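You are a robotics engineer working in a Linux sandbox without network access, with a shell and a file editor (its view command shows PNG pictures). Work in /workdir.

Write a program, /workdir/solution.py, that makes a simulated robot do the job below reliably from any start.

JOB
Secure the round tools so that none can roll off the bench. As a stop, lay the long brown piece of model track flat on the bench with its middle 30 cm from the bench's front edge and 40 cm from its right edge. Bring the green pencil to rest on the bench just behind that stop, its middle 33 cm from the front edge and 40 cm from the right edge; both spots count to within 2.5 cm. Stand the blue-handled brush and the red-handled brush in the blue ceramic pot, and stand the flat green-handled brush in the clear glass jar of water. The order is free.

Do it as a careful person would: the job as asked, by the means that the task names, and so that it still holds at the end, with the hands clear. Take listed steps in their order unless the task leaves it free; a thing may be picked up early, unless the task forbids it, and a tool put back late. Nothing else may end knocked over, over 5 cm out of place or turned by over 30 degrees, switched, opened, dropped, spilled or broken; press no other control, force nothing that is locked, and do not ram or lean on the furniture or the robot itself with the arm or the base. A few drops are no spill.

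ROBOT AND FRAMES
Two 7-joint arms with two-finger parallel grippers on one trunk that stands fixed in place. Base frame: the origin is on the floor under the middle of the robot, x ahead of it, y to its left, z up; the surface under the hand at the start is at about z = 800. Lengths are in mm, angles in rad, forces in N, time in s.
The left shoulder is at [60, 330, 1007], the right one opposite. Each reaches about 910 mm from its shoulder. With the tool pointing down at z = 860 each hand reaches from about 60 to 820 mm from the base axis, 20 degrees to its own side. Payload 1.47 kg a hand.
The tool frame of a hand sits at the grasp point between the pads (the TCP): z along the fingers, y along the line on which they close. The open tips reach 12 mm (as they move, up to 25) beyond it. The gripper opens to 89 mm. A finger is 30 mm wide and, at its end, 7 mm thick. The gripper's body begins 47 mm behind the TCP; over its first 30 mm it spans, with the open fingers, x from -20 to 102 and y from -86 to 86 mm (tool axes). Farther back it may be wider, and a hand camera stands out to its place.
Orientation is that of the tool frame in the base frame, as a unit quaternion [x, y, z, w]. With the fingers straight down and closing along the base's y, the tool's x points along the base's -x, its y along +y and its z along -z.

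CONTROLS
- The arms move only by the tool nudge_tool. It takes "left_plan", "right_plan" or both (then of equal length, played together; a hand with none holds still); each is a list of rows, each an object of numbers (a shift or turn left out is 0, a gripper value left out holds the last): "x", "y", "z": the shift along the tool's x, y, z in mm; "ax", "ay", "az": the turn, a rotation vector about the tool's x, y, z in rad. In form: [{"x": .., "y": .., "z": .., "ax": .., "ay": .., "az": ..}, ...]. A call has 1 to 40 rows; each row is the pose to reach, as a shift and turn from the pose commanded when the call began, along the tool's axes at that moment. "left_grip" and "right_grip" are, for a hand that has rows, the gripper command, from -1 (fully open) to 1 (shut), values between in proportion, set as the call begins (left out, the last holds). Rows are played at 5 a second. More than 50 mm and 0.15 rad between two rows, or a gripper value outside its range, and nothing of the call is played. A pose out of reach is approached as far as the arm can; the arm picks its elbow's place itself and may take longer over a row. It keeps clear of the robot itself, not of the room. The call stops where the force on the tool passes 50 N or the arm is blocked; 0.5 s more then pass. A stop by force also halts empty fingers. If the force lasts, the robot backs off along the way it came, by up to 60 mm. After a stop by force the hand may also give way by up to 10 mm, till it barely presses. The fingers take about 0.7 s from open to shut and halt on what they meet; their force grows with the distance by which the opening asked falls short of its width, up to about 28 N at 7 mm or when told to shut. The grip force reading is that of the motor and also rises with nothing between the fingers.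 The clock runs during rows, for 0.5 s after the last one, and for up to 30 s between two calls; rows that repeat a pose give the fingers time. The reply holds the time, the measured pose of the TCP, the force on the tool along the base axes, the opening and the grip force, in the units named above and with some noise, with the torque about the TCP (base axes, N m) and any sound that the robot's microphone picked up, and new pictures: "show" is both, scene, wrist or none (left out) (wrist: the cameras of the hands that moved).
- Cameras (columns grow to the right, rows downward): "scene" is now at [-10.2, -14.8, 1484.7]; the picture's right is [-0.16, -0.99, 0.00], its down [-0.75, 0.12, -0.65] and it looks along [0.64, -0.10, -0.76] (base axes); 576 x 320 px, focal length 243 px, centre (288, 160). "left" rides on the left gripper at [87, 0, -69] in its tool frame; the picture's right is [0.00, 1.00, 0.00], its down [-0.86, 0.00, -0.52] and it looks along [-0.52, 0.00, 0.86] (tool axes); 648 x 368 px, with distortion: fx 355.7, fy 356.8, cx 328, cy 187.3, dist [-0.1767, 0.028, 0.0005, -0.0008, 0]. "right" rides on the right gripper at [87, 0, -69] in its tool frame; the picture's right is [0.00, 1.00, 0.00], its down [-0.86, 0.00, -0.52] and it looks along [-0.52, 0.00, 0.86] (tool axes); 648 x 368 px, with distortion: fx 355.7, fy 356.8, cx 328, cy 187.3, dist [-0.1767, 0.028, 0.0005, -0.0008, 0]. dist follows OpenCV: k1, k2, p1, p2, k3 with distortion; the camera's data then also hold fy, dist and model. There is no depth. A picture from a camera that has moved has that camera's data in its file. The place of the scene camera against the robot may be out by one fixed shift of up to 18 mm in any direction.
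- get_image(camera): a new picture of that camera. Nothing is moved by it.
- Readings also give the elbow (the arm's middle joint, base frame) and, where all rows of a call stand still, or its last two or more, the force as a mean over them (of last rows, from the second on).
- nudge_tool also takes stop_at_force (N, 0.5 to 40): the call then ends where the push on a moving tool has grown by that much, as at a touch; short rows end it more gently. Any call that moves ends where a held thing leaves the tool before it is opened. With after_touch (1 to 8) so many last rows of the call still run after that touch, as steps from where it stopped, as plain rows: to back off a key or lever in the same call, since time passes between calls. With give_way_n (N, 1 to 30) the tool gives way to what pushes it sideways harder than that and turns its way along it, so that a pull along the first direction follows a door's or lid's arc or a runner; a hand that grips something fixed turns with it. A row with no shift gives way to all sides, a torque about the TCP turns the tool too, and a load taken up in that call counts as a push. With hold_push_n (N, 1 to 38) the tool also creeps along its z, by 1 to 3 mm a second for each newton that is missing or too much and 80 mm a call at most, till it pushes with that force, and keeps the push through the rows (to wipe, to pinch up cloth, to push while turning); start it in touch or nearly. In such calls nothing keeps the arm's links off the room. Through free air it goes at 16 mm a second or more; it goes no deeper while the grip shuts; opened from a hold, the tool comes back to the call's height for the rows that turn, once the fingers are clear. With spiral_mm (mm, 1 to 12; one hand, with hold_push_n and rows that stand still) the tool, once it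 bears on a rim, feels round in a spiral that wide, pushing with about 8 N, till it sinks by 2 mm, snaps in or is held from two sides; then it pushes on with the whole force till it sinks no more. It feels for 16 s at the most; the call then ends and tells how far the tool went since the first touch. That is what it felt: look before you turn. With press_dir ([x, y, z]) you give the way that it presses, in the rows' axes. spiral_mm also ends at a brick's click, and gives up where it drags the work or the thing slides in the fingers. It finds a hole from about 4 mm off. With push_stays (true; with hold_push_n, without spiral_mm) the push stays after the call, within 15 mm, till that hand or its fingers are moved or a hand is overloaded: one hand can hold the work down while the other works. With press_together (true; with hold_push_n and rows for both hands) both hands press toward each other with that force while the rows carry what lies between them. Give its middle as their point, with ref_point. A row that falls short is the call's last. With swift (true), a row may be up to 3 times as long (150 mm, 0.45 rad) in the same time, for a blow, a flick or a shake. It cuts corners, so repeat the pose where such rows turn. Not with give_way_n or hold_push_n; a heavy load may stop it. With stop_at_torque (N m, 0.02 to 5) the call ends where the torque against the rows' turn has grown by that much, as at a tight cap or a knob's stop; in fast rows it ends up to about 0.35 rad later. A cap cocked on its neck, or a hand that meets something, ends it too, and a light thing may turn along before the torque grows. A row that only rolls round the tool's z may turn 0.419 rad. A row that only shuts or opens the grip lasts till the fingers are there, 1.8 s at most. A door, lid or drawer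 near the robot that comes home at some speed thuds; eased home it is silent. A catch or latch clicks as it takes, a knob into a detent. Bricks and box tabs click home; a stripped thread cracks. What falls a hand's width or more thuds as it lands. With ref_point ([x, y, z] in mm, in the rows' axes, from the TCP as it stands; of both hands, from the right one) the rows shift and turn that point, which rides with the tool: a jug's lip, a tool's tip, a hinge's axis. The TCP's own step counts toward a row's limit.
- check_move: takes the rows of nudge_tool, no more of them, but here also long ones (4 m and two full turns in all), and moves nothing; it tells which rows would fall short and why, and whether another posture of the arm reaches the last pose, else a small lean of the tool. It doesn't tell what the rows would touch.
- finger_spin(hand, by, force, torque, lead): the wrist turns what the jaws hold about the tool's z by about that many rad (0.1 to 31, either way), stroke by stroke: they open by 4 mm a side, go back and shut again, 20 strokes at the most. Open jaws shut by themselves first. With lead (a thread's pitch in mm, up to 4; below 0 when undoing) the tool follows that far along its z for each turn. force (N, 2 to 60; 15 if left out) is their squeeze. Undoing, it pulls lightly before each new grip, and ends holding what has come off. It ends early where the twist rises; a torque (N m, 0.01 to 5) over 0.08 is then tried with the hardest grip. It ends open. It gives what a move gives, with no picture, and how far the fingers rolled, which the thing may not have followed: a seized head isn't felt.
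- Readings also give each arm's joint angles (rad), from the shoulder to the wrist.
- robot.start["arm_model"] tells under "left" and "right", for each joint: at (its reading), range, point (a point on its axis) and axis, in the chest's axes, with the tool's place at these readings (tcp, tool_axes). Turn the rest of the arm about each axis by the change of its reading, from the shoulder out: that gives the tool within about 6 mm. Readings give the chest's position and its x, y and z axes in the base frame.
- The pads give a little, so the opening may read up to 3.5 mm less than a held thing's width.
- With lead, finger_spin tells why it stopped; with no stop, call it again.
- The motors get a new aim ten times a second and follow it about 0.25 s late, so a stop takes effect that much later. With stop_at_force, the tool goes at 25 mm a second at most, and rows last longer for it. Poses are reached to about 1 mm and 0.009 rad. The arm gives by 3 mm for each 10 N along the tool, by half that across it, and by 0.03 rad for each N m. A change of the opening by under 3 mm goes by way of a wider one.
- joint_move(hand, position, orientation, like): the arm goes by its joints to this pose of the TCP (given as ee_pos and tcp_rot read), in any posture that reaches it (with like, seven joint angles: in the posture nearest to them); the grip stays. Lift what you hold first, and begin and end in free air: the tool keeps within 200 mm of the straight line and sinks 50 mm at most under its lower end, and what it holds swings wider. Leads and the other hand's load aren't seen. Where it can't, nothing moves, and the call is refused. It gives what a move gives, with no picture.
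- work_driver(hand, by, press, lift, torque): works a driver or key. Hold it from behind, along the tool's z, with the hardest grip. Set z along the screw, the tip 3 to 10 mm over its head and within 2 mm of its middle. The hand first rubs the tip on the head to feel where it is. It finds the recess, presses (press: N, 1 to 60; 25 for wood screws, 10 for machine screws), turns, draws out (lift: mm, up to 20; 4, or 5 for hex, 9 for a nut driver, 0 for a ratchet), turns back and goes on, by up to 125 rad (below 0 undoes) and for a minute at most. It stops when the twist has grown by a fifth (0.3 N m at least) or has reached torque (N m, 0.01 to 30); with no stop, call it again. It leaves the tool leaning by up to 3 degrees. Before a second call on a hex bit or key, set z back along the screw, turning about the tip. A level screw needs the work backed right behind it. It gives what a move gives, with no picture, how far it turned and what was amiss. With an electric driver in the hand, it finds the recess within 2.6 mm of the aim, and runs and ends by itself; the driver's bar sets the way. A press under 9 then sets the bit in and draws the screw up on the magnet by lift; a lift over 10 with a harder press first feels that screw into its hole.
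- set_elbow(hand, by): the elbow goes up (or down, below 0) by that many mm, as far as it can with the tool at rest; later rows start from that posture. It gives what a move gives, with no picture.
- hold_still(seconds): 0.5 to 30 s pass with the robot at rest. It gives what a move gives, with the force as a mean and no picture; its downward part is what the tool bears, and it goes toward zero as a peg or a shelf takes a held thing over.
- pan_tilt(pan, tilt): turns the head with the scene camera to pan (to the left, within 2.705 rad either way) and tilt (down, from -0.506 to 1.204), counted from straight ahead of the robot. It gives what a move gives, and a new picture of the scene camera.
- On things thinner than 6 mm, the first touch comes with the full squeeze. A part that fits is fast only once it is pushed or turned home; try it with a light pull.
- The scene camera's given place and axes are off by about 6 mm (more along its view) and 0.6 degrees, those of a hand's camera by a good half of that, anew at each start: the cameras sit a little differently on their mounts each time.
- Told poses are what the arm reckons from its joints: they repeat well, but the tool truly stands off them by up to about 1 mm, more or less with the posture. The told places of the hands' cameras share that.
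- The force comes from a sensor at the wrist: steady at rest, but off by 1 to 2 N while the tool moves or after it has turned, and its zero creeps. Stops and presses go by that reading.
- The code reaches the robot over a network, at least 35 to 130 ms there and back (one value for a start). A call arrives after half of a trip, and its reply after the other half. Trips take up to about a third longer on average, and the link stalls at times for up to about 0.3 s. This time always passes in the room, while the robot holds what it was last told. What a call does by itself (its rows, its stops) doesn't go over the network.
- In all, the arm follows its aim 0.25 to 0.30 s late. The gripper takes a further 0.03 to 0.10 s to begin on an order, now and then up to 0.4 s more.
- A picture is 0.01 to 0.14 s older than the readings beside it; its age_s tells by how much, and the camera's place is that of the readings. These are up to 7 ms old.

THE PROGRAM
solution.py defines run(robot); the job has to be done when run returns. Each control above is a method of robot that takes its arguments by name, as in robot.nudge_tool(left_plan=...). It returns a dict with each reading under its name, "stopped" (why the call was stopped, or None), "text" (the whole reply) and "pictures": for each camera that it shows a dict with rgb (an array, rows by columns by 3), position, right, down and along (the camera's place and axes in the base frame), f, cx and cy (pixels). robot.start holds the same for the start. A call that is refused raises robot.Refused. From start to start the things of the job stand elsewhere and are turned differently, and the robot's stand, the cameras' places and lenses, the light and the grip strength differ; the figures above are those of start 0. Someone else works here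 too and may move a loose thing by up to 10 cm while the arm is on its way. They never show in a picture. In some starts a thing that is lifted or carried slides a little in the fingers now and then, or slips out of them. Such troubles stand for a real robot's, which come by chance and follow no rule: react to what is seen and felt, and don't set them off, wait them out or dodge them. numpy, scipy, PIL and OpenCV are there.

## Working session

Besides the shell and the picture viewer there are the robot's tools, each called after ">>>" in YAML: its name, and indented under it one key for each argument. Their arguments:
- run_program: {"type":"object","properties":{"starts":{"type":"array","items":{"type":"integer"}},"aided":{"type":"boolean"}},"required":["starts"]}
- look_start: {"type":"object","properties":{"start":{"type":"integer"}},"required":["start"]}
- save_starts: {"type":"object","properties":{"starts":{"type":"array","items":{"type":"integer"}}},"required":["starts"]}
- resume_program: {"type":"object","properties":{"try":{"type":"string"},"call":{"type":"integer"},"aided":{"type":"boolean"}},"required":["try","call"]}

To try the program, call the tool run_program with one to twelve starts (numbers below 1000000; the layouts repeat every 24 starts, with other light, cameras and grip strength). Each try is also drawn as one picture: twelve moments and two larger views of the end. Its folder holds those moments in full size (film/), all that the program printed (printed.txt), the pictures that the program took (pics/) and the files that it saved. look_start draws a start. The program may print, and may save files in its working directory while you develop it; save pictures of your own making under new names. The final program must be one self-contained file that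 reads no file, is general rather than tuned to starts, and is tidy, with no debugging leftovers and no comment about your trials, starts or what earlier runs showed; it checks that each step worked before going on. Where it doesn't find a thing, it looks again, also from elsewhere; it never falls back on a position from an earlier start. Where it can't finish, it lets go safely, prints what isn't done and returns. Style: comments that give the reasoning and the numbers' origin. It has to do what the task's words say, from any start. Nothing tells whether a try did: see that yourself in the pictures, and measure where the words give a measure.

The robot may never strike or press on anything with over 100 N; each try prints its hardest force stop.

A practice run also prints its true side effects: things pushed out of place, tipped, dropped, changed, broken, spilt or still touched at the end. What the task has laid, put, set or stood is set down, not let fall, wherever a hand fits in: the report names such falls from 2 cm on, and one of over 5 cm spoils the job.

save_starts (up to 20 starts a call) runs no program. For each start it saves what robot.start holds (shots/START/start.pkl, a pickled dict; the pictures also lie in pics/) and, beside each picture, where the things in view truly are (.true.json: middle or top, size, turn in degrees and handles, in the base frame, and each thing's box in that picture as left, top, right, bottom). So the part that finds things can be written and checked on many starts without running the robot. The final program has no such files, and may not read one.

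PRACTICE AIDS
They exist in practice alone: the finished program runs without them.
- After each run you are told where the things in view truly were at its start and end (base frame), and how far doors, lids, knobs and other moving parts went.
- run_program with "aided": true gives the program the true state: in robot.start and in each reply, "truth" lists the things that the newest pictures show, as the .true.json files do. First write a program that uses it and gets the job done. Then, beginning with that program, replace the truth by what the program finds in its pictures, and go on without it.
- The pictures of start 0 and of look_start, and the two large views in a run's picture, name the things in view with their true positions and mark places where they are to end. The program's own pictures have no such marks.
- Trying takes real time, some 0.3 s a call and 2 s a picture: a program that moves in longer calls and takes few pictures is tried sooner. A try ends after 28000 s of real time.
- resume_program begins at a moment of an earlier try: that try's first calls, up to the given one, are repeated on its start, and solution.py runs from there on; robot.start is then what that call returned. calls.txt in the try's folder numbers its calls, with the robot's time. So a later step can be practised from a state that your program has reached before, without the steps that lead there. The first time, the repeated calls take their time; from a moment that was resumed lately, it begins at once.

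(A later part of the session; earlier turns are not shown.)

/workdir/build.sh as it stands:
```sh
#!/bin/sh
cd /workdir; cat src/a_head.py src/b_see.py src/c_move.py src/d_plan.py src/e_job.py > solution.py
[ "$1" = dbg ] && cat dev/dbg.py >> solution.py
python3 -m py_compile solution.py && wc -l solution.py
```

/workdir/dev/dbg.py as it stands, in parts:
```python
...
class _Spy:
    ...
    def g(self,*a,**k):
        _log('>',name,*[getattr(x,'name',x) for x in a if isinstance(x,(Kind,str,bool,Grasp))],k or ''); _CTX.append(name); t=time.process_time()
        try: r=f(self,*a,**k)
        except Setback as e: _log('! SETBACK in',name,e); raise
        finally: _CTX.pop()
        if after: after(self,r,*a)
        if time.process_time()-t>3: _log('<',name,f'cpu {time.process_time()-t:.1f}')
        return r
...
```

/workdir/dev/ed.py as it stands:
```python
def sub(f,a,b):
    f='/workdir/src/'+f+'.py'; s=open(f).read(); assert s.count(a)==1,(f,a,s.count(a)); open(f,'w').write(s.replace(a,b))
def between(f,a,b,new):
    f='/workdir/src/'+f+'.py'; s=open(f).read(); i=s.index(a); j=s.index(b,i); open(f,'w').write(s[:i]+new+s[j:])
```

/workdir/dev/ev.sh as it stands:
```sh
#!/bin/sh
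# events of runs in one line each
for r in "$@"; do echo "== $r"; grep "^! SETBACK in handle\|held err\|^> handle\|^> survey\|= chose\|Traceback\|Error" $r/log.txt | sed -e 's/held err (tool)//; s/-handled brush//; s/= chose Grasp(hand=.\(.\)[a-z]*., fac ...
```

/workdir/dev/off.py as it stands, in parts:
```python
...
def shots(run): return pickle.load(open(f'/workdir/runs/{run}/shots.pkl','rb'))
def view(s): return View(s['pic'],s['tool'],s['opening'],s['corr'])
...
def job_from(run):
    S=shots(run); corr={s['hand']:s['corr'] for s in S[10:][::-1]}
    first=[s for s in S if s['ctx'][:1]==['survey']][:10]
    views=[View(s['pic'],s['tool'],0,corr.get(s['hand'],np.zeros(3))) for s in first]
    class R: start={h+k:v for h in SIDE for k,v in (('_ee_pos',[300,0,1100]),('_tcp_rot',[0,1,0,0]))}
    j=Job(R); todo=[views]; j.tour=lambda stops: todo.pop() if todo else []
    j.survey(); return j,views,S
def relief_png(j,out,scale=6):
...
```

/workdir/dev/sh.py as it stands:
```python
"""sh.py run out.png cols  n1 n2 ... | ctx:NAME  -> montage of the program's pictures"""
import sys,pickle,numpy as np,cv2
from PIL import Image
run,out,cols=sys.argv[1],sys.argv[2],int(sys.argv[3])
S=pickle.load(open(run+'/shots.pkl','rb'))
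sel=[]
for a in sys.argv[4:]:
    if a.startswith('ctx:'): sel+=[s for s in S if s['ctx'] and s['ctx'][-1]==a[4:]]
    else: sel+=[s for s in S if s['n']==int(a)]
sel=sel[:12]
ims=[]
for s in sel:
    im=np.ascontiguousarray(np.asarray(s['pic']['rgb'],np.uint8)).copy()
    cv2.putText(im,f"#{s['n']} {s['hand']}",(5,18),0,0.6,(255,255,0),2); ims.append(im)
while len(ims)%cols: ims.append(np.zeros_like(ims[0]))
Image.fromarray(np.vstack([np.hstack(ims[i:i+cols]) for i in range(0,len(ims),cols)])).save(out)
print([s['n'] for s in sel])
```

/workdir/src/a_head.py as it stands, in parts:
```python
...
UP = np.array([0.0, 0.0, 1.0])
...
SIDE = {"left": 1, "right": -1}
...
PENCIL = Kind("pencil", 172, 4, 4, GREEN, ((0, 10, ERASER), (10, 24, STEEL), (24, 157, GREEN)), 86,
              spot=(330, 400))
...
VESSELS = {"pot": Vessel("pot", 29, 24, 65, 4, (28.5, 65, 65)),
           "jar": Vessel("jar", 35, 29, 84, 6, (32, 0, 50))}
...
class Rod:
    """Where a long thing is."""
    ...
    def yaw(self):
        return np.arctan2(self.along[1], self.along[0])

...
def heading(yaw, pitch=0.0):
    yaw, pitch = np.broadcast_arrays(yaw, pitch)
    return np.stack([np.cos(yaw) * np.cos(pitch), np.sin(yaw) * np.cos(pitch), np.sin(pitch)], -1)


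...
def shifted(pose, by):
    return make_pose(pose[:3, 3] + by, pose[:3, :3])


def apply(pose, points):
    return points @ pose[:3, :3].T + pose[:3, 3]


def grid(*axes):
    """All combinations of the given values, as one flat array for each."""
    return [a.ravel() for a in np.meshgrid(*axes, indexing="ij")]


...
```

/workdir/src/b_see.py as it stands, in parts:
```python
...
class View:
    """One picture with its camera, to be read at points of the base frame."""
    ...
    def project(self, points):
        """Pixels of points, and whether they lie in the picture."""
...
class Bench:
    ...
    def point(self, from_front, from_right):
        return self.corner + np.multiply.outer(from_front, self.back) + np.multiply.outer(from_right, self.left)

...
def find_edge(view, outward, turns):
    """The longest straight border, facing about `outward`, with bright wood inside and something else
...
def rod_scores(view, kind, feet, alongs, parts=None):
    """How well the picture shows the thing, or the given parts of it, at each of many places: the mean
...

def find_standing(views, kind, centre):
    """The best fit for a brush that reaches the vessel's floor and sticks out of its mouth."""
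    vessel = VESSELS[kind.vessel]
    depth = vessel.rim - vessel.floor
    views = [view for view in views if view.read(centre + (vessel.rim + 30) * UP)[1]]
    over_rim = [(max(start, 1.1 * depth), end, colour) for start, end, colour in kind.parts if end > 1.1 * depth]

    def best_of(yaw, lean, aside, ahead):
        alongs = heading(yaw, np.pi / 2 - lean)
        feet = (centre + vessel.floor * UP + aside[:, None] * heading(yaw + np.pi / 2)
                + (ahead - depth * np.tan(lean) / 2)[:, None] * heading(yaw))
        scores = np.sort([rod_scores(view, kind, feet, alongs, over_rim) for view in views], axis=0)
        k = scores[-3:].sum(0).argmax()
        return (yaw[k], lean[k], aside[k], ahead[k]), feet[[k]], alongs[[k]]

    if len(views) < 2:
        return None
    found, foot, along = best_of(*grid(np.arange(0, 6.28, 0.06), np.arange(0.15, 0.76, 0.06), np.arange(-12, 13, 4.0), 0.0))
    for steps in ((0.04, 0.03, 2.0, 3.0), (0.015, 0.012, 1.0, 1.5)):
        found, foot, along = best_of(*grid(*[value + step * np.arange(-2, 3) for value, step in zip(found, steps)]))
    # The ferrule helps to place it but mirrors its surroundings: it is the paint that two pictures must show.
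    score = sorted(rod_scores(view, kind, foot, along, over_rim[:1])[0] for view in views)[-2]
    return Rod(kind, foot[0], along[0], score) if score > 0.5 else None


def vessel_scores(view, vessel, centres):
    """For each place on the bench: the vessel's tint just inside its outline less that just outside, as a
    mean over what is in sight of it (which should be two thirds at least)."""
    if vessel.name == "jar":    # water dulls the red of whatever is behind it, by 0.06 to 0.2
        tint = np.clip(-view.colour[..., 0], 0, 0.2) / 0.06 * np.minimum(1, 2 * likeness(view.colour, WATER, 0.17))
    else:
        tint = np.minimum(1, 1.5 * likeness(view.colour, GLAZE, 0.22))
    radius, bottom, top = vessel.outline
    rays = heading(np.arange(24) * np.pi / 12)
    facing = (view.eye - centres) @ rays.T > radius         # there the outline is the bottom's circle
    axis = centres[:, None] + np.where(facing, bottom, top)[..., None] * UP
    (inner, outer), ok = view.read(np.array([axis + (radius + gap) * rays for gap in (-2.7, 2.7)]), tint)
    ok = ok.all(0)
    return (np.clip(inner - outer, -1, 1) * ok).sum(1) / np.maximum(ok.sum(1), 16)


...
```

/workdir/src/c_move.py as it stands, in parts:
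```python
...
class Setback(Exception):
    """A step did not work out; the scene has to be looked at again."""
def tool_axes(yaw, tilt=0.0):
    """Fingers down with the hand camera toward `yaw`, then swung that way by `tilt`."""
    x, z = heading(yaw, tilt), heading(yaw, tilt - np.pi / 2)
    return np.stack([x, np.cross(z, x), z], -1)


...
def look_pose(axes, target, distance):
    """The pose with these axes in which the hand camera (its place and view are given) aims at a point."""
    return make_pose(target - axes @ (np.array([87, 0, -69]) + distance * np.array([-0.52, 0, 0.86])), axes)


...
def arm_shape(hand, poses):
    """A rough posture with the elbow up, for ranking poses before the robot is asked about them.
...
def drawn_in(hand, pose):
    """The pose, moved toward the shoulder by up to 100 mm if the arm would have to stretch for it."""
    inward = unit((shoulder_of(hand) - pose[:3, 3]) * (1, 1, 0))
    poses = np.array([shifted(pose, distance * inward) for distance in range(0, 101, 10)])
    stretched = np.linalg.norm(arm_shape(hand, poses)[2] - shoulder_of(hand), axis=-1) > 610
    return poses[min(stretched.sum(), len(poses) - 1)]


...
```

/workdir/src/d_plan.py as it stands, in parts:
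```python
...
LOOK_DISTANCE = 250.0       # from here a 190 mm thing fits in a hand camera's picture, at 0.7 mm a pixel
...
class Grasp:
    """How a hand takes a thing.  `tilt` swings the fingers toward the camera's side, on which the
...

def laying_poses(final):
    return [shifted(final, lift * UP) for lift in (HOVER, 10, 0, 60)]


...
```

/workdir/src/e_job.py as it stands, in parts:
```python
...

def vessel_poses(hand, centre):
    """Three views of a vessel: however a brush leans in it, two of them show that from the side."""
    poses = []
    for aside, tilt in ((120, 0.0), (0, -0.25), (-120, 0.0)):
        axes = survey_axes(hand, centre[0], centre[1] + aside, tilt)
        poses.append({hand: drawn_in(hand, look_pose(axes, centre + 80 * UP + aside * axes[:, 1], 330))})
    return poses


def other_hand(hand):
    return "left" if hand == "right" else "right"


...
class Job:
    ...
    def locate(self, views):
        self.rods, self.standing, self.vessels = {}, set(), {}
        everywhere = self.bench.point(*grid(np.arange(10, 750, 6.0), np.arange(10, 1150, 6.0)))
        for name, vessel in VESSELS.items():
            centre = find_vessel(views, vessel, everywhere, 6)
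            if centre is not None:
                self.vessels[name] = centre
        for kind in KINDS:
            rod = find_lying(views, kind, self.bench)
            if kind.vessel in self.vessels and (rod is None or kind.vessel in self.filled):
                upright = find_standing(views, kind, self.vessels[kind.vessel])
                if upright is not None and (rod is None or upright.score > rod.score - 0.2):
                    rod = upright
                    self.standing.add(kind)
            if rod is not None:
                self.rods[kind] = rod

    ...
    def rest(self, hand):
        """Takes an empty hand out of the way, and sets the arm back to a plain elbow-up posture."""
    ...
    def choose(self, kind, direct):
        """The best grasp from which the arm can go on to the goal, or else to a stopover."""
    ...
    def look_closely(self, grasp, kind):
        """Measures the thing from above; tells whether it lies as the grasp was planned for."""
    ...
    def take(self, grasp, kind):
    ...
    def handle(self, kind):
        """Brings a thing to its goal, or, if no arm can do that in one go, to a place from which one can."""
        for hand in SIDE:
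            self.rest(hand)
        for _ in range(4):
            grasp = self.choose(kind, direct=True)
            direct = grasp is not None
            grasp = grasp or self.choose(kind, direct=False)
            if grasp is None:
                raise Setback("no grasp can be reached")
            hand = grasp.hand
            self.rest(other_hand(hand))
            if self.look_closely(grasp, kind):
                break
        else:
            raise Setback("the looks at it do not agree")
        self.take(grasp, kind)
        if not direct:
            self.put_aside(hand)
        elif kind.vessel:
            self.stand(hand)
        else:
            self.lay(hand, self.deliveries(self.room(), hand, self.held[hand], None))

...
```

```bash
cd /workdir; PYTHONPATH=dev python - <<'E'
from ed import *
between('e_job','def vessel_poses','def other_hand','''def vessel_poses(hand, centre):
    """Three views from nearly over a vessel, where a brush shows its length whichever way it leans.  With
    the camera 360 mm up, the fingers are well over the brush's end."""
    turns = np.array([look_pose(axes, centre + 360 * UP, 0) for axes in tool_axes(np.arange(12) * np.pi / 6, 0.3)])
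    ease, roll, _, _ = arm_shape(hand, turns)
    pose = turns[np.argmax(ease - 0.1 * abs(roll))]
    aside = pose[:3, 1]
    return [{hand: drawn_in(hand, shifted(pose, by))} for by in (70 * aside, 60 * np.cross(UP, aside), -70 * aside)]


''')
between('b_see','def find_standing','def vessel_scores','''def parts_over_rim(kind):
    """The parts of a brush that stick out of its vessel, the painted one first."""
    start = 1.1 * (VESSELS[kind.vessel].rim - VESSELS[kind.vessel].floor)
    return [(max(a, start), b, colour) for a, b, colour in kind.parts if b > start]


def handle_scores(views, rod):
    """How well each picture shows the upper handle of a brush there, in rising order.  The ferrule is left
    out, as it mirrors its surroundings."""
    handle = parts_over_rim(rod.kind)[:1]
    return np.sort([rod_scores(view, rod.kind, rod.foot[None], rod.along[None], handle)[0] for view in views])


def find_standing(views, kind, centre):
    """The best fit for a brush that reaches the vessel's floor and sticks out of its mouth, if two
    pictures show it."""
    vessel = VESSELS[kind.vessel]
    views = [view for view in views if view.project(centre + (vessel.rim + 30) * UP)[1]]

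    def best_of(yaw, lean, aside, ahead):
        alongs = heading(yaw, np.pi / 2 - lean)
        feet = (centre + vessel.floor * UP + aside[:, None] * heading(yaw + np.pi / 2)
                + (ahead - (vessel.rim - vessel.floor) * np.tan(lean) / 2)[:, None] * heading(yaw))
        scores = np.sort([rod_scores(view, kind, feet, alongs, parts_over_rim(kind)) for view in views], axis=0)
        k = scores[-3:].sum(0).argmax()
        return (yaw[k], lean[k], aside[k], ahead[k]), Rod(kind, feet[k], alongs[k], scores[-2, k])

    if len(views) < 2:
        return None
    found, rod = best_of(*grid(np.arange(0, 6.28, 0.06), np.arange(0.03, 0.76, 0.06), np.arange(-12, 13, 4.0), 0.0))
    for steps in ((0.04, 0.03, 2.0, 3.0), (0.015, 0.012, 1.0, 1.5)):
        found, rod = best_of(*grid(*[value + step * np.arange(-2, 3) for value, step in zip(found, steps)]))
    return rod if handle_scores(views, rod)[-2] > 0.5 else None


''')
sub('e_job','''                if upright is not None and (rod is None or upright.score > rod.score - 0.2):
''','''                # If it fits both ways, it is as more pictures have it.
                if upright and (rod is None or sum(handle_scores(views, upright) ** 2 - handle_scores(views, rod) ** 2) > 0):
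''')
sub('d_plan','''def laying_poses(final):''','''def vantage_points(rod):
    """Grasps that serve only to look at a thing, those from which that is easiest first."""
    options = [Grasp(hand, facing, tilt, rod.kind.hold_at, 2 * rod.kind.radius)
               for tilt in (0.3, 0, 0.6, -0.3) for facing in (1, -1) for hand in SIDE]
    return sorted(options, key=lambda g: -arm_shape(g.hand, look_pose(g.pose(rod)[:3, :3], rod.middle, LOOK_DISTANCE))[0])


def laying_poses(final):''')
between('e_job','''        for _ in range(4):
            grasp = self.choose''','        self.take(grasp, kind)','''        for attempt in range(5):
            grasp = self.choose(kind, direct=True)
            direct = grasp is not None
            grasp = grasp or self.choose(kind, direct=False)
            # Where no grasp seems to work, a closer look places the thing better and shows more free space.
            looker = grasp or vantage_points(self.rods[kind])[attempt]
            hand = looker.hand
            self.rest(other_hand(hand))
            if self.look_closely(looker, kind) and grasp:
                break
        else:
            raise Setback("no grasp can be reached")
''')
E
./build.sh dbg; python - <<'E'
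import sys; sys.path.insert(0,'/workdir/dev')
from off import *
for c in ([310,486,800],[450,490,800],[200,330,800],[221,46,800],[221,-40,800],[750,150,800],[790,30,800],[580,100,800]):
    c=np.array(c,float); h='left' if c[1]>0 else 'right'
    P=np.array([p[h] for p in vessel_poses(h,c)]); e,r,_,_=arm_shape(h,P)
    print(c[:2],'eye',[(apply(p,np.array([87,0,-69.]))-c).round().tolist() for p in P],'tcp',P[1,:3,3].round(),e,r)
E
```

```text
1466 solution.py
[310. 486.] eye [[0.0, -70.0, 360.0], [60.0, 0.0, 360.0], [0.0, 70.0, 360.0]] tcp [ 307.  486. 1068.] [0.83 1.   1.  ] [-0.37 -0.41 -0.89]
[450. 490.] eye [[0.0, -70.0, 360.0], [60.0, 0.0, 360.0], [0.0, 70.0, 360.0]] tcp [ 447.  490. 1068.] [1. 1. 1.] [-0.01 -0.21 -0.52]
[200. 330.] eye [[-61.0, -35.0, 360.0], [30.0, -52.0, 360.0], [61.0, 35.0, 360.0]] tcp [ 199.  332. 1068.] [0.98 0.93 1.  ] [ 2.61 -1.   -1.49]
[221.  46.] eye [[-61.0, -35.0, 360.0], [30.0, -52.0, 360.0], [61.0, 35.0, 360.0]] tcp [ 220.   48. 1068.] [1. 1. 1.] [ 0.42  0.15 -0.1 ]
[221. -40.] eye [[61.0, -35.0, 360.0], [30.0, 52.0, 360.0], [-61.0, 35.0, 360.0]] tcp [ 220.  -42. 1068.] [1. 1. 1.] [-0.09  0.16  0.42]
[750. 150.] eye [[-35.0, -61.0, 360.0], [23.0, -22.0, 360.0], [35.0, 61.0, 360.0]] tcp [ 719.  159. 1068.] [1.   0.81 0.82] [-0.05 -0.17 -0.3 ]
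[790.  30.] eye [[-71.0, -42.0, 360.0], [-41.0, 8.0, 360.0], [-23.0, 77.0, 360.0]] tcp [ 695.   69. 1068.] [0.86 0.74 0.82] [ 0.08 -0.02 -0.13]
[580. 100.] eye [[-35.0, -61.0, 360.0], [52.0, -30.0, 360.0], [35.0, 61.0, 360.0]] tcp [ 578.  101. 1068.] [1. 1. 1.] [ 0.24  0.08 -0.07]
```

>>> run_program:
  starts: [50,54,55,56,57,58]

```text
start 50: the program ran to its end; ended at 717 s after 431 calls; force stops 0; side effects: none; picture: runs/014_start50/film.png
truly, at the start (base frame, mm): long model track middle [445.0, -144.0, 802.0], turned -90.0 degrees; hobby bench middle [718.0, 547.0, 400.0], turned -90.0 degrees; pencil middle [251.0, -88.0, 804.0], turned -90.0 degrees; round paintbrush middle [363.0, 22.0, 804.0], turned -35.0 degrees; stick pot middle [282.0, 337.0, 833.0], turned -60.0 degrees; stubby paintbrush middle [750.0, -105.0, 812.0], turned -90.0 degrees; flat paintbrush middle [711.0, 193.0, 806.0], turned -8.0 degrees; rinse jar middle [606.0, 98.0, 842.0], turned -67.0 degrees
truly, at the end (base frame, mm): long model track middle [539.0, -47.0, 802.0], turned -89.0 degrees; hobby bench middle [718.0, 547.0, 400.0], turned -90.0 degrees; pencil middle [430.0, -147.0, 804.0], turned 90.0 degrees; round paintbrush middle [278.0, 367.0, 878.0], turned 96.0 degrees; stick pot middle [282.0, 337.0, 833.0], turned -60.0 degrees; stubby paintbrush middle [258.0, 324.0, 875.0], turned -166.0 degrees; flat paintbrush middle [611.0, 76.0, 884.0], turned 104.0 degrees; rinse jar middle [606.0, 98.0, 842.0], turned -67.0 degrees
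truly, parts that move: shaker cup slides from 0 (shut) to 4 (open) mm: -0 at the start, -0 to -0 on the way, -0 at the end; second bench drawer unit drawer slides from 0 (shut) to 475 (open) mm: 0 at the start, 0 to 0 on the way, 0 at the end; dial turns from 0 (shut) to 355 (open) degrees: 0 at the start, 0 to 0 on the way, 0 at the end
Not done: pencil.

start 54: the program ran to its end; ended at 364 s after 184 calls; force stops 0; side effects: none; picture: runs/014_start54/film.png
truly, at the start (base frame, mm): long model track middle [357.0, -101.0, 802.0], turned -90.0 degrees; hobby bench middle [668.0, 547.0, 400.0], turned -90.0 degrees; pencil middle [273.0, -6.0, 804.0], turned -90.0 degrees; round paintbrush middle [246.0, -184.0, 804.0], turned -93.0 degrees; stick pot middle [318.0, 306.0, 833.0], turned -23.0 degrees; stubby paintbrush middle [700.0, -105.0, 812.0], turned -90.0 degrees; flat paintbrush middle [690.0, 235.0, 806.0], turned 13.0 degrees; rinse jar middle [736.0, 99.0, 842.0], turned -56.0 degrees; shaker cup middle [550.0, -370.0, 865.0], slid to -0.0 (shut 0.0, open 4.0); paint shaker middle [550.0, -370.0, 828.0], turned -90.0 degrees
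truly, at the end (base frame, mm): long model track middle [491.0, -51.0, 802.0], turned -90.0 degrees; hobby bench middle [668.0, 547.0, 400.0], turned -90.0 degrees; pencil middle [521.0, -53.0, 804.0], turned -90.0 degrees; round paintbrush middle [299.0, 330.0, 878.0], turned 123.0 degrees; stick pot middle [318.0, 306.0, 833.0], turned -23.0 degrees; stubby paintbrush middle [313.0, 335.0, 878.0], turned 108.0 degrees; flat paintbrush middle [757.0, 106.0, 884.0], turned -164.0 degrees; rinse jar middle [736.0, 99.0, 842.0], turned -56.0 degrees
truly, parts that move: shaker cup slides from 0 (shut) to 4 (open) mm: -0 at the start, -0 to -0 on the way, -0 at the end; third bench drawer unit drawer slides from 0 (shut) to 475 (open) mm: 0 at the start, 0 to 0 on the way, 0 at the end; dial turns from 0 (shut) to 355 (open) degrees: 0 at the start, 0 to 0 on the way, 0 at the end; bottom left small parts cabinet drawer slides from 0 (shut) to 125 (open) mm: 0 at the start, 0 to 0 on the way, 0 at the end; bottom second small parts cabinet drawer slides from 0 (shut) to 125 (open) mm: 0 at the start, 0 to 0 on the way, 0 at the end; top left small parts cabinet drawer slides from 0 (shut) to 125 (open) mm: 0 at the start, 0 to 0 on the way, 0 at the end
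All five things are in place.

start 55: the program ran to its end; ended at 392 s after 187 calls; force stops 0; side effects: none; picture: runs/014_start55/film.png
truly, at the start (base frame, mm): long model track middle [374.0, -129.0, 802.0], turned -90.0 degrees; hobby bench middle [668.0, 547.0, 400.0], turned -90.0 degrees; pencil middle [435.0, -132.0, 804.0], turned -90.0 degrees; round paintbrush middle [605.0, -21.0, 804.0], turned 116.0 degrees; stick pot middle [221.0, 46.0, 833.0], turned -54.0 degrees; stubby paintbrush middle [700.0, -105.0, 812.0], turned -90.0 degrees; flat paintbrush middle [501.0, 216.0, 806.0], turned 126.0 degrees; rinse jar middle [713.0, 104.0, 842.0], turned -81.0 degrees; shaker cup middle [550.0, -370.0, 865.0], slid to -0.0 (shut 0.0, open 4.0); paint shaker middle [550.0, -370.0, 828.0], turned -90.0 degrees
truly, at the end (base frame, mm): long model track middle [488.0, -45.0, 802.0], turned 91.0 degrees; hobby bench middle [668.0, 547.0, 400.0], turned -90.0 degrees; pencil middle [518.0, -49.0, 804.0], turned -90.0 degrees; round paintbrush middle [191.0, 39.0, 879.0], turned -157.0 degrees; stick pot middle [221.0, 46.0, 833.0], turned -54.0 degrees; stubby paintbrush middle [207.0, 69.0, 875.0], turned 133.0 degrees; flat paintbrush middle [734.0, 112.0, 884.0], turned -164.0 degrees; rinse jar middle [713.0, 104.0, 842.0], turned -81.0 degrees
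truly, parts that move: shaker cup slides from 0 (shut) to 4 (open) mm: -0 at the start, -0 to -0 on the way, -0 at the end; second bench drawer unit drawer slides from 0 (shut) to 475 (open) mm: 0 at the start, 0 to 0 on the way, 0 at the end; dial turns from 0 (shut) to 355 (open) degrees: 0 at the start, 0 to 0 on the way, 0 at the end
All five things are in place.

start 56: the program ran to its end; ended at 597 s after 276 calls; force stops 0; side effects: none; picture: runs/014_start56/film.png
truly, at the start (base frame, mm): long model track middle [351.0, -336.0, 802.0], turned -90.0 degrees; hobby bench middle [668.0, 597.0, 400.0], turned -90.0 degrees; pencil middle [332.0, -13.0, 804.0], turned -90.0 degrees; round paintbrush middle [325.0, -183.0, 804.0], turned -25.0 degrees; stick pot middle [339.0, 295.0, 833.0], turned 150.0 degrees; stubby paintbrush middle [700.0, -55.0, 812.0], turned -90.0 degrees; flat paintbrush middle [494.0, 272.0, 806.0], turned 77.0 degrees; rinse jar middle [703.0, 110.0, 842.0], turned 145.0 degrees; shaker cup middle [550.0, -320.0, 865.0], slid to -0.0 (shut 0.0, open 4.0)
truly, at the end (base frame, mm): long model track middle [489.0, -183.0, 802.0], turned -90.0 degrees; hobby bench middle [668.0, 597.0, 400.0], turned -90.0 degrees; pencil middle [519.0, -182.0, 804.0], turned -90.0 degrees; round paintbrush middle [362.0, 315.0, 878.0], turned 45.0 degrees; stick pot middle [339.0, 295.0, 833.0], turned 150.0 degrees; stubby paintbrush middle [353.0, 322.0, 878.0], turned 55.0 degrees; flat paintbrush middle [725.0, 116.0, 884.0], turned -167.0 degrees; rinse jar middle [703.0, 110.0, 842.0], turned 145.0 degrees
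truly, parts that move: shaker cup slides from 0 (shut) to 4 (open) mm: -0 at the start, -0 to -0 on the way, -0 at the end; second bench drawer unit drawer slides from 0 (shut) to 475 (open) mm: 0 at the start, 0 to 0 on the way, 0 at the end; third bench drawer unit drawer slides from 0 (shut) to 475 (open) mm: 0 at the start, 0 to 0 on the way, 0 at the end; dial turns from 0 (shut) to 355 (open) degrees: 0 at the start, 0 to 0 on the way, 0 at the end; top left small parts cabinet drawer slides from 0 (shut) to 125 (open) mm: 0 at the start, 0 to 0 on the way, 0 at the end
The track: it is no longer there.
The track: it is no longer there.
All five things are in place.

start 57: the program ran to its end; ended at 351 s after 188 calls; force stops 0; side effects: none; picture: runs/014_start57/film.png
truly, at the start (base frame, mm): long model track middle [392.0, -382.0, 802.0], turned -90.0 degrees; hobby bench middle [668.0, 547.0, 400.0], turned -90.0 degrees; pencil middle [473.0, -79.0, 804.0], turned -90.0 degrees; round paintbrush middle [224.0, -231.0, 804.0], turned 82.0 degrees; stick pot middle [354.0, 354.0, 833.0], turned 58.0 degrees; stubby paintbrush middle [700.0, -105.0, 812.0], turned -90.0 degrees; flat paintbrush middle [564.0, 164.0, 806.0], turned 3.0 degrees; rinse jar middle [572.0, 87.0, 842.0], turned -81.0 degrees; shaker cup middle [550.0, -370.0, 865.0], slid to -0.0 (shut 0.0, open 4.0); paint shaker middle [550.0, -370.0, 828.0], turned -90.0 degrees
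truly, at the end (base frame, mm): long model track middle [488.0, -50.0, 802.0], turned 90.0 degrees; hobby bench middle [668.0, 547.0, 400.0], turned -90.0 degrees; pencil middle [518.0, -49.0, 804.0], turned -90.0 degrees; stick pot middle [354.0, 354.0, 833.0], turned 58.0 degrees; stubby paintbrush middle [352.0, 381.0, 874.0], turned 102.0 degrees; flat paintbrush middle [593.0, 95.0, 884.0], turned -165.0 degrees; rinse jar middle [572.0, 87.0, 842.0], turned -81.0 degrees
truly, parts that move: shaker cup slides from 0 (shut) to 4 (open) mm: -0 at the start, -0 to -0 on the way, -0 at the end; second bench drawer unit drawer slides from 0 (shut) to 475 (open) mm: 0 at the start, 0 to 0 on the way, 0 at the end
All five things are in place.

start 58: the program ran to its end; ended at 393 s after 200 calls; force stops 0; side effects: none; picture: runs/014_start58/film.png
truly, at the start (base frame, mm): long model track middle [399.0, -117.0, 802.0], turned -90.0 degrees; hobby bench middle [668.0, 597.0, 400.0], turned -90.0 degrees; pencil middle [240.0, -62.0, 804.0], turned -90.0 degrees; round paintbrush middle [462.0, -264.0, 804.0], turned 96.0 degrees; stick pot middle [310.0, 486.0, 833.0], turned -126.0 degrees; stubby paintbrush middle [700.0, -55.0, 812.0], turned -90.0 degrees; flat paintbrush middle [481.0, 292.0, 806.0], turned 85.0 degrees; rinse jar middle [673.0, 129.0, 842.0], turned 113.0 degrees; shaker cup middle [550.0, -320.0, 865.0], slid to -0.0 (shut 0.0, open 4.0); paint shaker middle [550.0, -320.0, 828.0], turned -90.0 degrees
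truly, at the end (base frame, mm): long model track middle [493.0, -174.0, 802.0], turned -90.0 degrees; hobby bench middle [668.0, 597.0, 400.0], turned -90.0 degrees; pencil middle [524.0, -172.0, 804.0], turned -90.0 degrees; round paintbrush middle [280.0, 481.0, 878.0], turned -165.0 degrees; stick pot middle [310.0, 486.0, 833.0], turned -126.0 degrees; stubby paintbrush middle [314.0, 513.0, 874.0], turned 92.0 degrees; flat paintbrush middle [682.0, 108.0, 884.0], turned 107.0 degrees; rinse jar middle [673.0, 129.0, 842.0], turned 113.0 degrees; booth light switch middle [670.0, 738.0, 1181.0], turned to 24.0 degrees (shut -24.0, open 24.0); booth fan switch middle [656.0, 792.0, 1181.0], turned to -24.0 degrees (shut -24.0, open 24.0)
truly, parts that move: shaker cup slides from 0 (shut) to 4 (open) mm: -0 at the start, -0 to -0 on the way, -0 at the end; booth light switch turns from -24 (shut) to 24 (open) degrees: 24 at the start, 24 to 24 on the way, 24 at the end; booth fan switch turns from -24 (shut) to 24 (open) degrees: -24 at the start, -24 to -24 on the way, -24 at the end; dial turns from 0 (shut) to 355 (open) degrees: 0 at the start, 0 to 0 on the way, 0 at the end
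All five things are in place.
```

```bash
cd /workdir; sh dev/ev.sh runs/014_start5[0678]; grep -h -m1 "= bench" runs/01[34]*/log.txt | cut -c1-60; cat > dev/e_edge.py <<'E'
import sys; sys.path.insert(0,'/workdir/dev')
from off import *
for run in sys.argv[1:]:
    S=shots(run); corr={s['hand']:s['corr'] for s in S[10:][::-1]}
    V=[View(s['pic'],s['tool'],0,corr[s['hand']]) for s in S[:10]]
    print(run)
    for s,v in zip(S,V):
        f=find_edge(v,np.pi,np.radians(np.arange(-20,20.1,1))); r=find_edge(v,-np.pi/2,np.radians([-1,0,1]))
        print('  ',s['n'],s['hand'],v.eye.round(),'front',round(f[0]),round(np.degrees(f[1])),f[2][:2].round(),'right',round(r[0]),r[2][:2].round())
E
python dev/e_edge.py 014_start58 014_start56 011_start10; python dev/sh.py runs/014_start58 /tmp/a.png 2 3 6 12 15
```

```text
== runs/014_start50
 > survey 
 > track  G(r 1 0 87)
 > pencil  = chose None G(l -1 0 86)
 > pencil  = chose None G(r 1 0 86)
 > pencil  = chose None G(r 1 0 86)
 > green  G(l 1 0.5 112)
 > blue  G(r 1 0.65 98)
 > red  = chose None = chose None = chose None G(r 1 0.3 78)
 > red  G(l 1 0.65 96)
 > pencil  = chose None G(r 1 0 86)
 > pencil  = chose None G(r 1 0 86)
 > pencil  = chose None G(r 1 0 86)
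 > pencil  = chose None G(r 1 0 86)
 > pencil  = chose None G(r 1 0 86)
 > pencil  = chose None G(r 1 0 86) > survey 
== runs/014_start56
 > survey 
 > track  G(r -1 0 87) !! it is no longer there > survey 
 > track  G(r -1 0 87) !! it is no longer there > survey 
 > track  G(r -1 0 87)
 > pencil  G(r 1 0 86)
 > green  G(l 1 0.65 112)
 > blue  G(r 1 0.65 98)
 > red  G(r 1 0.3 89) > survey 
== runs/014_start57
 > survey 
 > pencil  G(r 1 0 86)
 > track  G(r -1 0 87)
 > green  G(l 1 0.65 120)
 > blue  G(l 1 0.65 98)
 > red  = chose None G(r 1 0.3 60) G(r 1 0.3 89) > survey 
== runs/014_start58
 > survey 
 > blue  G(l 1 0.65 98)
 > track  G(r 1 0 87)
 > pencil  G(r 1 -0.3 86)
 > green  G(l 1 0.5 112)
 > red  = chose None G(r 1 0.3 78) G(r 1 0.3 89) > survey 
= bench [ 191.5 -453.4  800. ] 0.0 corr {'left': array([3.1,
= bench [ 189.7 -448.   800. ] 0.0 corr {'left': array([4.4,
= bench [ 242.8 -449.7  800. ] 0.4 corr {'left': array([ 4.2
= bench [ 189.6 -500.4  800. ] 0.0 corr {'left': array([ 0.7
= bench [ 189.4 -449.4  800. ] -0.2 corr {'left': array([-0.
= bench [ 187.4 -446.4  800. ] 0.0 corr {'left': array([-3.6
= bench [ 241.5 -449.6  800. ] 0.3 corr {'left': array([ 4.4
= bench [ 190.1 -449.8  800. ] -0.1 corr {'left': array([-0.
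= bench [ 191.4 -448.5  800. ] 0.5 corr {'left': array([-3.4
= bench [ 189.1 -579.2  800. ] -0.0 corr {'left': array([-1.
= bench [ 188.  -449.3  800. ] 0.0 corr {'left': array([-4.5
= bench [ 195.1 -577.1  800. ] 0.3 corr {'left': array([-1.3
014_start58
   2 left [ 240.  129. 1175.] front 544 181 [190.  38.] right 23 [386. -27.]
   3 right [ 248. -300. 1175.] front 216 180 [ 194. -286.] right 241 [ 142. -584.]
   5 left [ 261.  357. 1174.] front 345 180 [189. 508.] right 64 [ 29. 441.]
   6 right [ 241.  -61. 1174.] front 638 180 [193. -39.] right 30 [ 403. -169.]
   8 left [ 462.  350. 1162.] front 71 180 [392. 515.] right 70 [719. 156.]
   9 right [ 442.  -61. 1161.] front 194 182 [408. -62.] right 89 [ 630. -278.]
   11 left [ 446.  118. 1160.] front 111 181 [473. -72.] right 90 [ 763. -172.]
   12 right [ 451. -289. 1159.] front 52 198 [ 510. -367.] right 260 [ 397. -569.]
   14 left [ 630.  336. 1149.] front 82 181 [473.  65.] right 134 [725. 154.]
   15 right [ 632. -339. 1148.] front 78 181 [ 477. -153.] right 118 [ 628. -275.]
014_start56
   2 left [ 244.  129. 1176.] front 597 180 [188.  50.] right 23 [ 354. -165.]
   3 right [ 250. -301. 1175.] front 209 179 [ 190. -292.] right 257 [ 135. -587.]
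   5 left [ 263.  358. 1175.] front 336 180 [191. 510.] right 53 [337. 319.]
   6 right [ 242.  -61. 1176.] front 671 180 [190. -36.] right 31 [ 383. -171.]
   8 left [ 463.  355. 1164.] front 66 180 [391. 483.] right 83 [771. 144.]
   9 right [ 443.  -58. 1161.] front 119 180 [473. -90.] right 74 [ 556. -274.]
   11 left [ 447.  119. 1162.] front 107 181 [393. 351.] right 85 [ 796. -171.]
   12 right [ 455. -291. 1162.] front 47 163 [ 516. -173.] right 280 [ 394. -573.]
   14 left [ 628.  333. 1150.] front 72 200 [749.  89.] right 115 [769. 141.]
   15 right [ 632. -335. 1149.] front 72 180 [ 476. -105.] right 120 [ 634. -277.]
011_start10
   2 left [ 242.  132. 1175.] front 572 180 [190.  34.] right 23 [390. -30.]
   3 right [ 251. -299. 1175.] front 202 180 [ 193. -290.] right 142 [  97. -578.]
   5 left [ 259.  357. 1174.] front 350 180 [195. 511.] right 22 [548. 152.]
   6 right [ 242.  -58. 1174.] front 638 180 [190. -35.] right 19 [ 349. -167.]
   8 left [ 460.  355. 1163.] front 73 179 [395. 511.] right 65 [710. 159.]
   9 right [ 445.  -56. 1161.] front 188 181 [409. -97.] right 82 [ 622. -274.]
   11 left [ 445.  121. 1160.] front 113 180 [473. -70.] right 94 [ 761. -176.]
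   12 right [ 456. -290. 1160.] front 53 197 [ 496. -330.] right 236 [ 473. -398.]
   14 left [ 632.  336. 1149.] front 75 179 [472.  82.] right 116 [713. 152.]
   15 right [ 630. -335. 1149.] front 81 180 [ 474. -101.] right 107 [ 646. -277.]
[3, 6, 12, 15]
```

View /tmp/a.png

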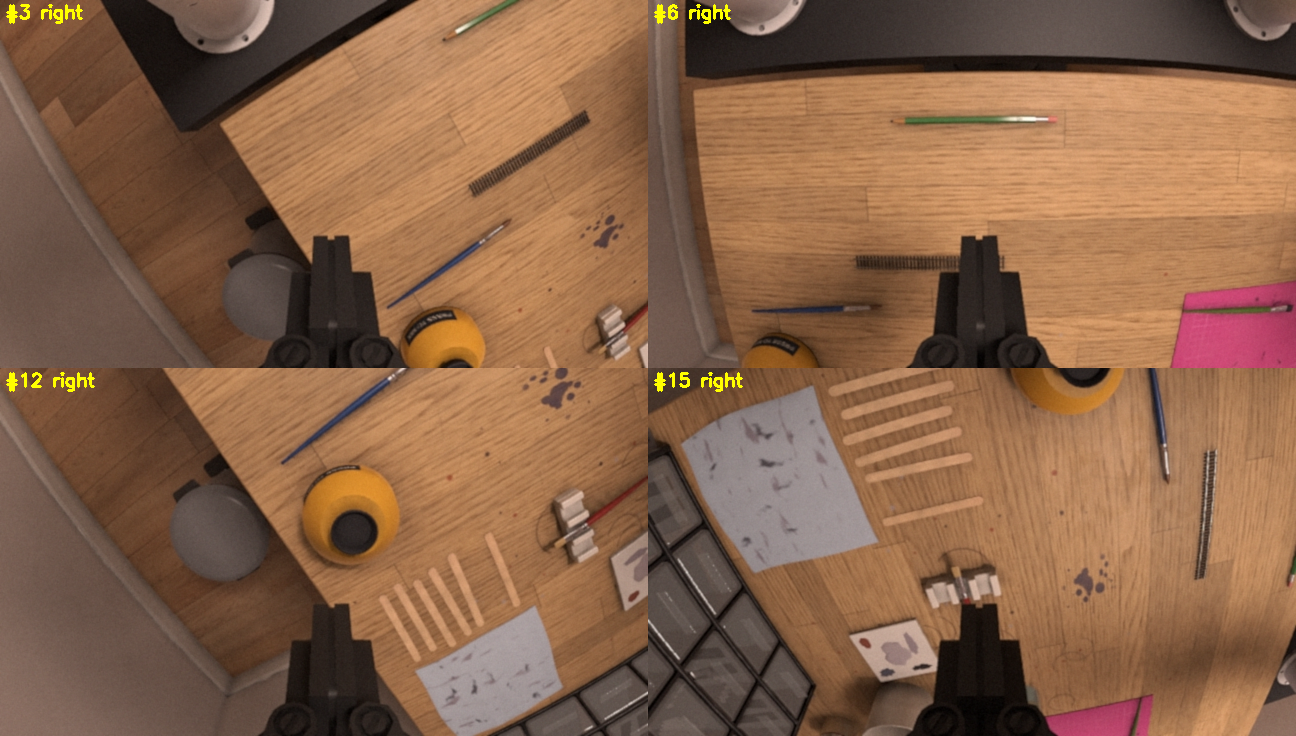

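```bash
cd /workdir; python dev/sh.py runs/014_start56 /tmp/a.png 2 ctx:look_closely; grep "^= track\|^> look_cl\|^= True\|^= False" runs/014_start56/log.txt | head -12 | cut -c1-150; python - <<'E'
import sys; sys.path.insert(0,'/workdir/dev')
from off import *
j,v,S=job_from('014_start50'); relief_png(j,'/tmp/r.png',6)
room=j.room(PENCIL); g=j.bench.point(330,400+np.linspace(-86,86,24))+4*UP
print(room.tree.query(g)[0].round())
E
```

```text
[35, 73, 111, 133, 155, 185, 218]
= track mid[ 352.4 -335.2  802. ] yaw90 pitch0 s0.93 
> look_closely Grasp(hand='right', facing=-1, tilt=0, at=87, opening=40) track 
= track mid[ 352.3 -335.7  802. ] yaw90 pitch0 s0.93 
> look_closely Grasp(hand='right', facing=-1, tilt=0, at=87, opening=40) track 
= track mid[ 352.8 -336.3  802. ] yaw90 pitch0 s0.94 
> look_closely Grasp(hand='right', facing=-1, tilt=0, at=87, opening=40) track 
= True track mid[ 351.1 -333.5  802. ] yaw90 pitch0 s0.94
= track mid[ 486.7 -182.   802. ] yaw90 pitch0 s0.96 
> look_closely Grasp(hand='right', facing=1, tilt=0, at=86, opening=32) pencil 
= True pencil mid[329.9 -11.1 804. ] yaw-90 pitch0 s0.98
= track mid[ 486.7 -182.   802. ] yaw90 pitch0 s0.96 
> look_closely Grasp(hand='left', facing=1, tilt=0.65, at=112, opening=34) green-handled brush 
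[32. 26. 21. 18. 19. 18. 21. 26. 32. 38. 45. 52. 59. 66. 73. 80. 81. 74. 67. 61. 54. 47. 40. 34.]
```

View /tmp/a.png

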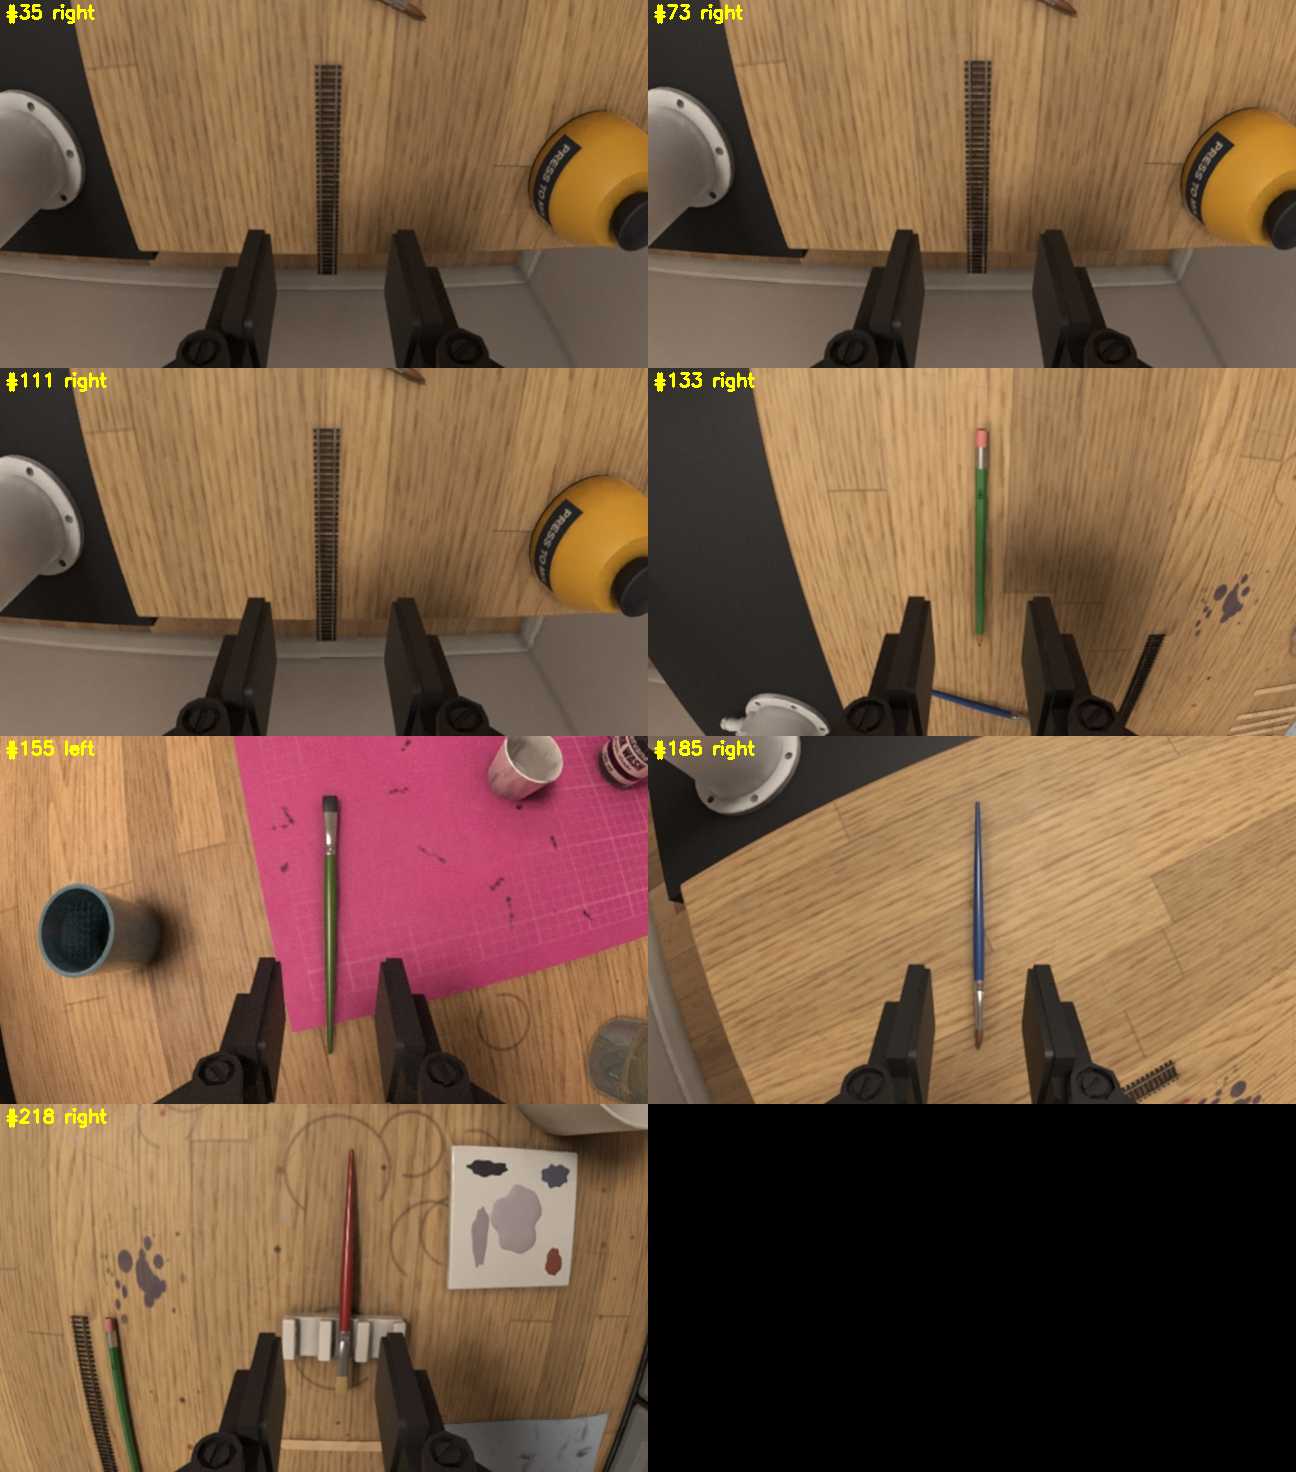

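```bash
cd /workdir; grep -n -A14 "^> handle pencil" runs/014_start50/log.txt | cut -c1-230 | sed -n 1,50p; grep "^= track" runs/014_start50/log.txt | head -3; grep -A30 "^> handle pencil" runs/013_start50/log.txt | grep "choose\|check\|chose" | cut -c1-200
```

```text
76:> handle pencil 
77-> rest left 
78-> rest right 
79-  #39 nudge right n4 t76.0 p[539.1, -90.7, 1060.3] w40.0 F[0.0, -0.1, 0.6] q[-0.4  0.3  1.1  1.5 -0.3  1.4  2.2] m2.2 ez1275 
80-  #40 nudge right n21 t80.9 p[251.5, -610.3, 1131.3] w40.0 F[0.1, 0.8, 0.5] q[-0.8 -0.4 -0.1  2.  -0.1  1.6  0.1] m0.3 ez1294 
81-  #41 joint right n0 t81.8 p[249.9, -610.4, 1130.2] w40.0 F[0.1, 0.4, 0.4] q[-0.8 -0.4 -0.1  2.  -0.1  1.6  0.1] m0.3 ez1294 
82-> choose pencil {'direct': True}
83-= chose None
84-> choose pencil {'direct': False}
85-  #42 check ['left_plan'] every row is in reach
86-  #43 check ['left_plan'] every row is in reach
87-= chose Grasp(hand='left', facing=-1, tilt=0, at=86, opening=32)
88-> rest right 
89-> look_closely Grasp(hand='left', facing=-1, tilt=0, at=86, opening=32) pencil 
90-  #44 nudge left n27 t89.8 p[255.1, -133.6, 950.4] w31.9 F[0.3, -0.4, -0.2] q[ 0.   0.4  1.3  1.9 -0.4  1.1 -0.1] m-0.3 ez1276 
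--
123:> handle pencil 
124-> rest left 
125-  #62 nudge left n5 t114.7 p[451.8, -244.5, 958.3] w31.9 F[0.1, 0.1, 0.1] q[ 0.8  1.1  0.6  0.4 -0.5  1.7  0. ] m-0.0 ez1099 
126-  #63 nudge left n31 t121.7 p[250.2, 610.7, 1128.9] w31.9 F[0.1, -0.2, 0.1] q[-0.5 -0.5 -0.3  2.  -0.1  1.6  0.2] m0.3 ez1291 
127-  #64 joint left n0 t122.8 p[249.9, 610.0, 1129.8] w31.9 F[0.1, -0.1, 0.0] q[-0.8 -0.5 -0.1  2.  -0.1  1.6  0.1] m0.3 ez1293 
128-> rest right 
129-> choose pencil {'direct': True}
130-= chose None
131-> choose pencil {'direct': False}
132-  #65 check ['right_plan'] every row is in reach
133-  #66 check ['right_plan'] every row is in reach
134-= chose Grasp(hand='right', facing=1, tilt=0, at=86, opening=32)
135-> rest left 
136-> look_closely Grasp(hand='right', facing=1, tilt=0, at=86, opening=32) pencil 
137-  #67 nudge right n25 t130.0 p[409.2, -169.6, 950.3] w31.9 F[0.2, -0.3, -0.7] q[ 0.3 -0.3  0.2  2.4  0.1  1.  -1.7] m-1.5 ez1303 
--
169:> handle pencil 
170-> rest left 
171-> rest right 
172-  #84 nudge right n4 t157.9 p[451.9, -246.3, 1059.7] w31.9 F[-0.1, 0.1, -1.0] q[ 0.  -0.3  0.2  2.1  0.   1.4  1.2] m1.5 ez1303 
173-  #85 nudge right n16 t161.8 p[251.1, -611.0, 1130.0] w31.9 F[0.0, 0.3, 0.2] q[-0.2 -0.5 -0.5  2.  -0.3  1.6  0.3] m0.3 ez1282 
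174-  #86 joint right n0 t163.3 p[250.1, -610.3, 1130.2] w31.9 F[0.0, -0.1, -0.1] q[-0.8 -0.5 -0.1  2.  -0.1  1.6  0.1] m0.3 ez1293 
175-> choose pencil {'direct': True}
176-= chose None
177-> choose pencil {'direct': False}
178-  #87 check ['right_plan'] every row is in reach
179-  #88 check ['right_plan'] every row is in reach
180-= chose Grasp(hand='right', facing=1, tilt=0, at=86, opening=32)
181-> rest left 
182-> look_closely Grasp(hand='right', facing=1, tilt=0, at=86, opening=32) pencil 
183-  #89 nudge right n17 t168.8 p[452.5, -244.0, 949.6] w31.9 F[-0.2, 0.1, -0.2] q[-0.6 -0.3  0.7  2.3  0.2  1.1  1.1] m1.5 ez1300 
--
486:> handle pencil 
487-> rest left 
= track mid[ 450.5 -144.9  802. ] yaw91 pitch0 s0.98 
= track mid[544.7 -47.9 802. ] yaw90 pitch0 s0.97 
= track mid[544.7 -47.9 802. ] yaw90 pitch0 s0.97 
> choose pencil {'direct': True}
  #42 check ['right_plan'] every row is in reach
  #43 check ['right_plan'] every row is in reach
= chose Grasp(hand='right', facing=1, tilt=-0.3, at=86, opening=32)
> choose pencil {'direct': True}
  #72 check ['left_plan'] every row is in reach
  #73 check ['left_plan'] every row is in reach
= chose Grasp(hand='left', facing=-1, tilt=0, at=86, opening=32)
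  #84 check ['left_plan'] every row is in reach
```

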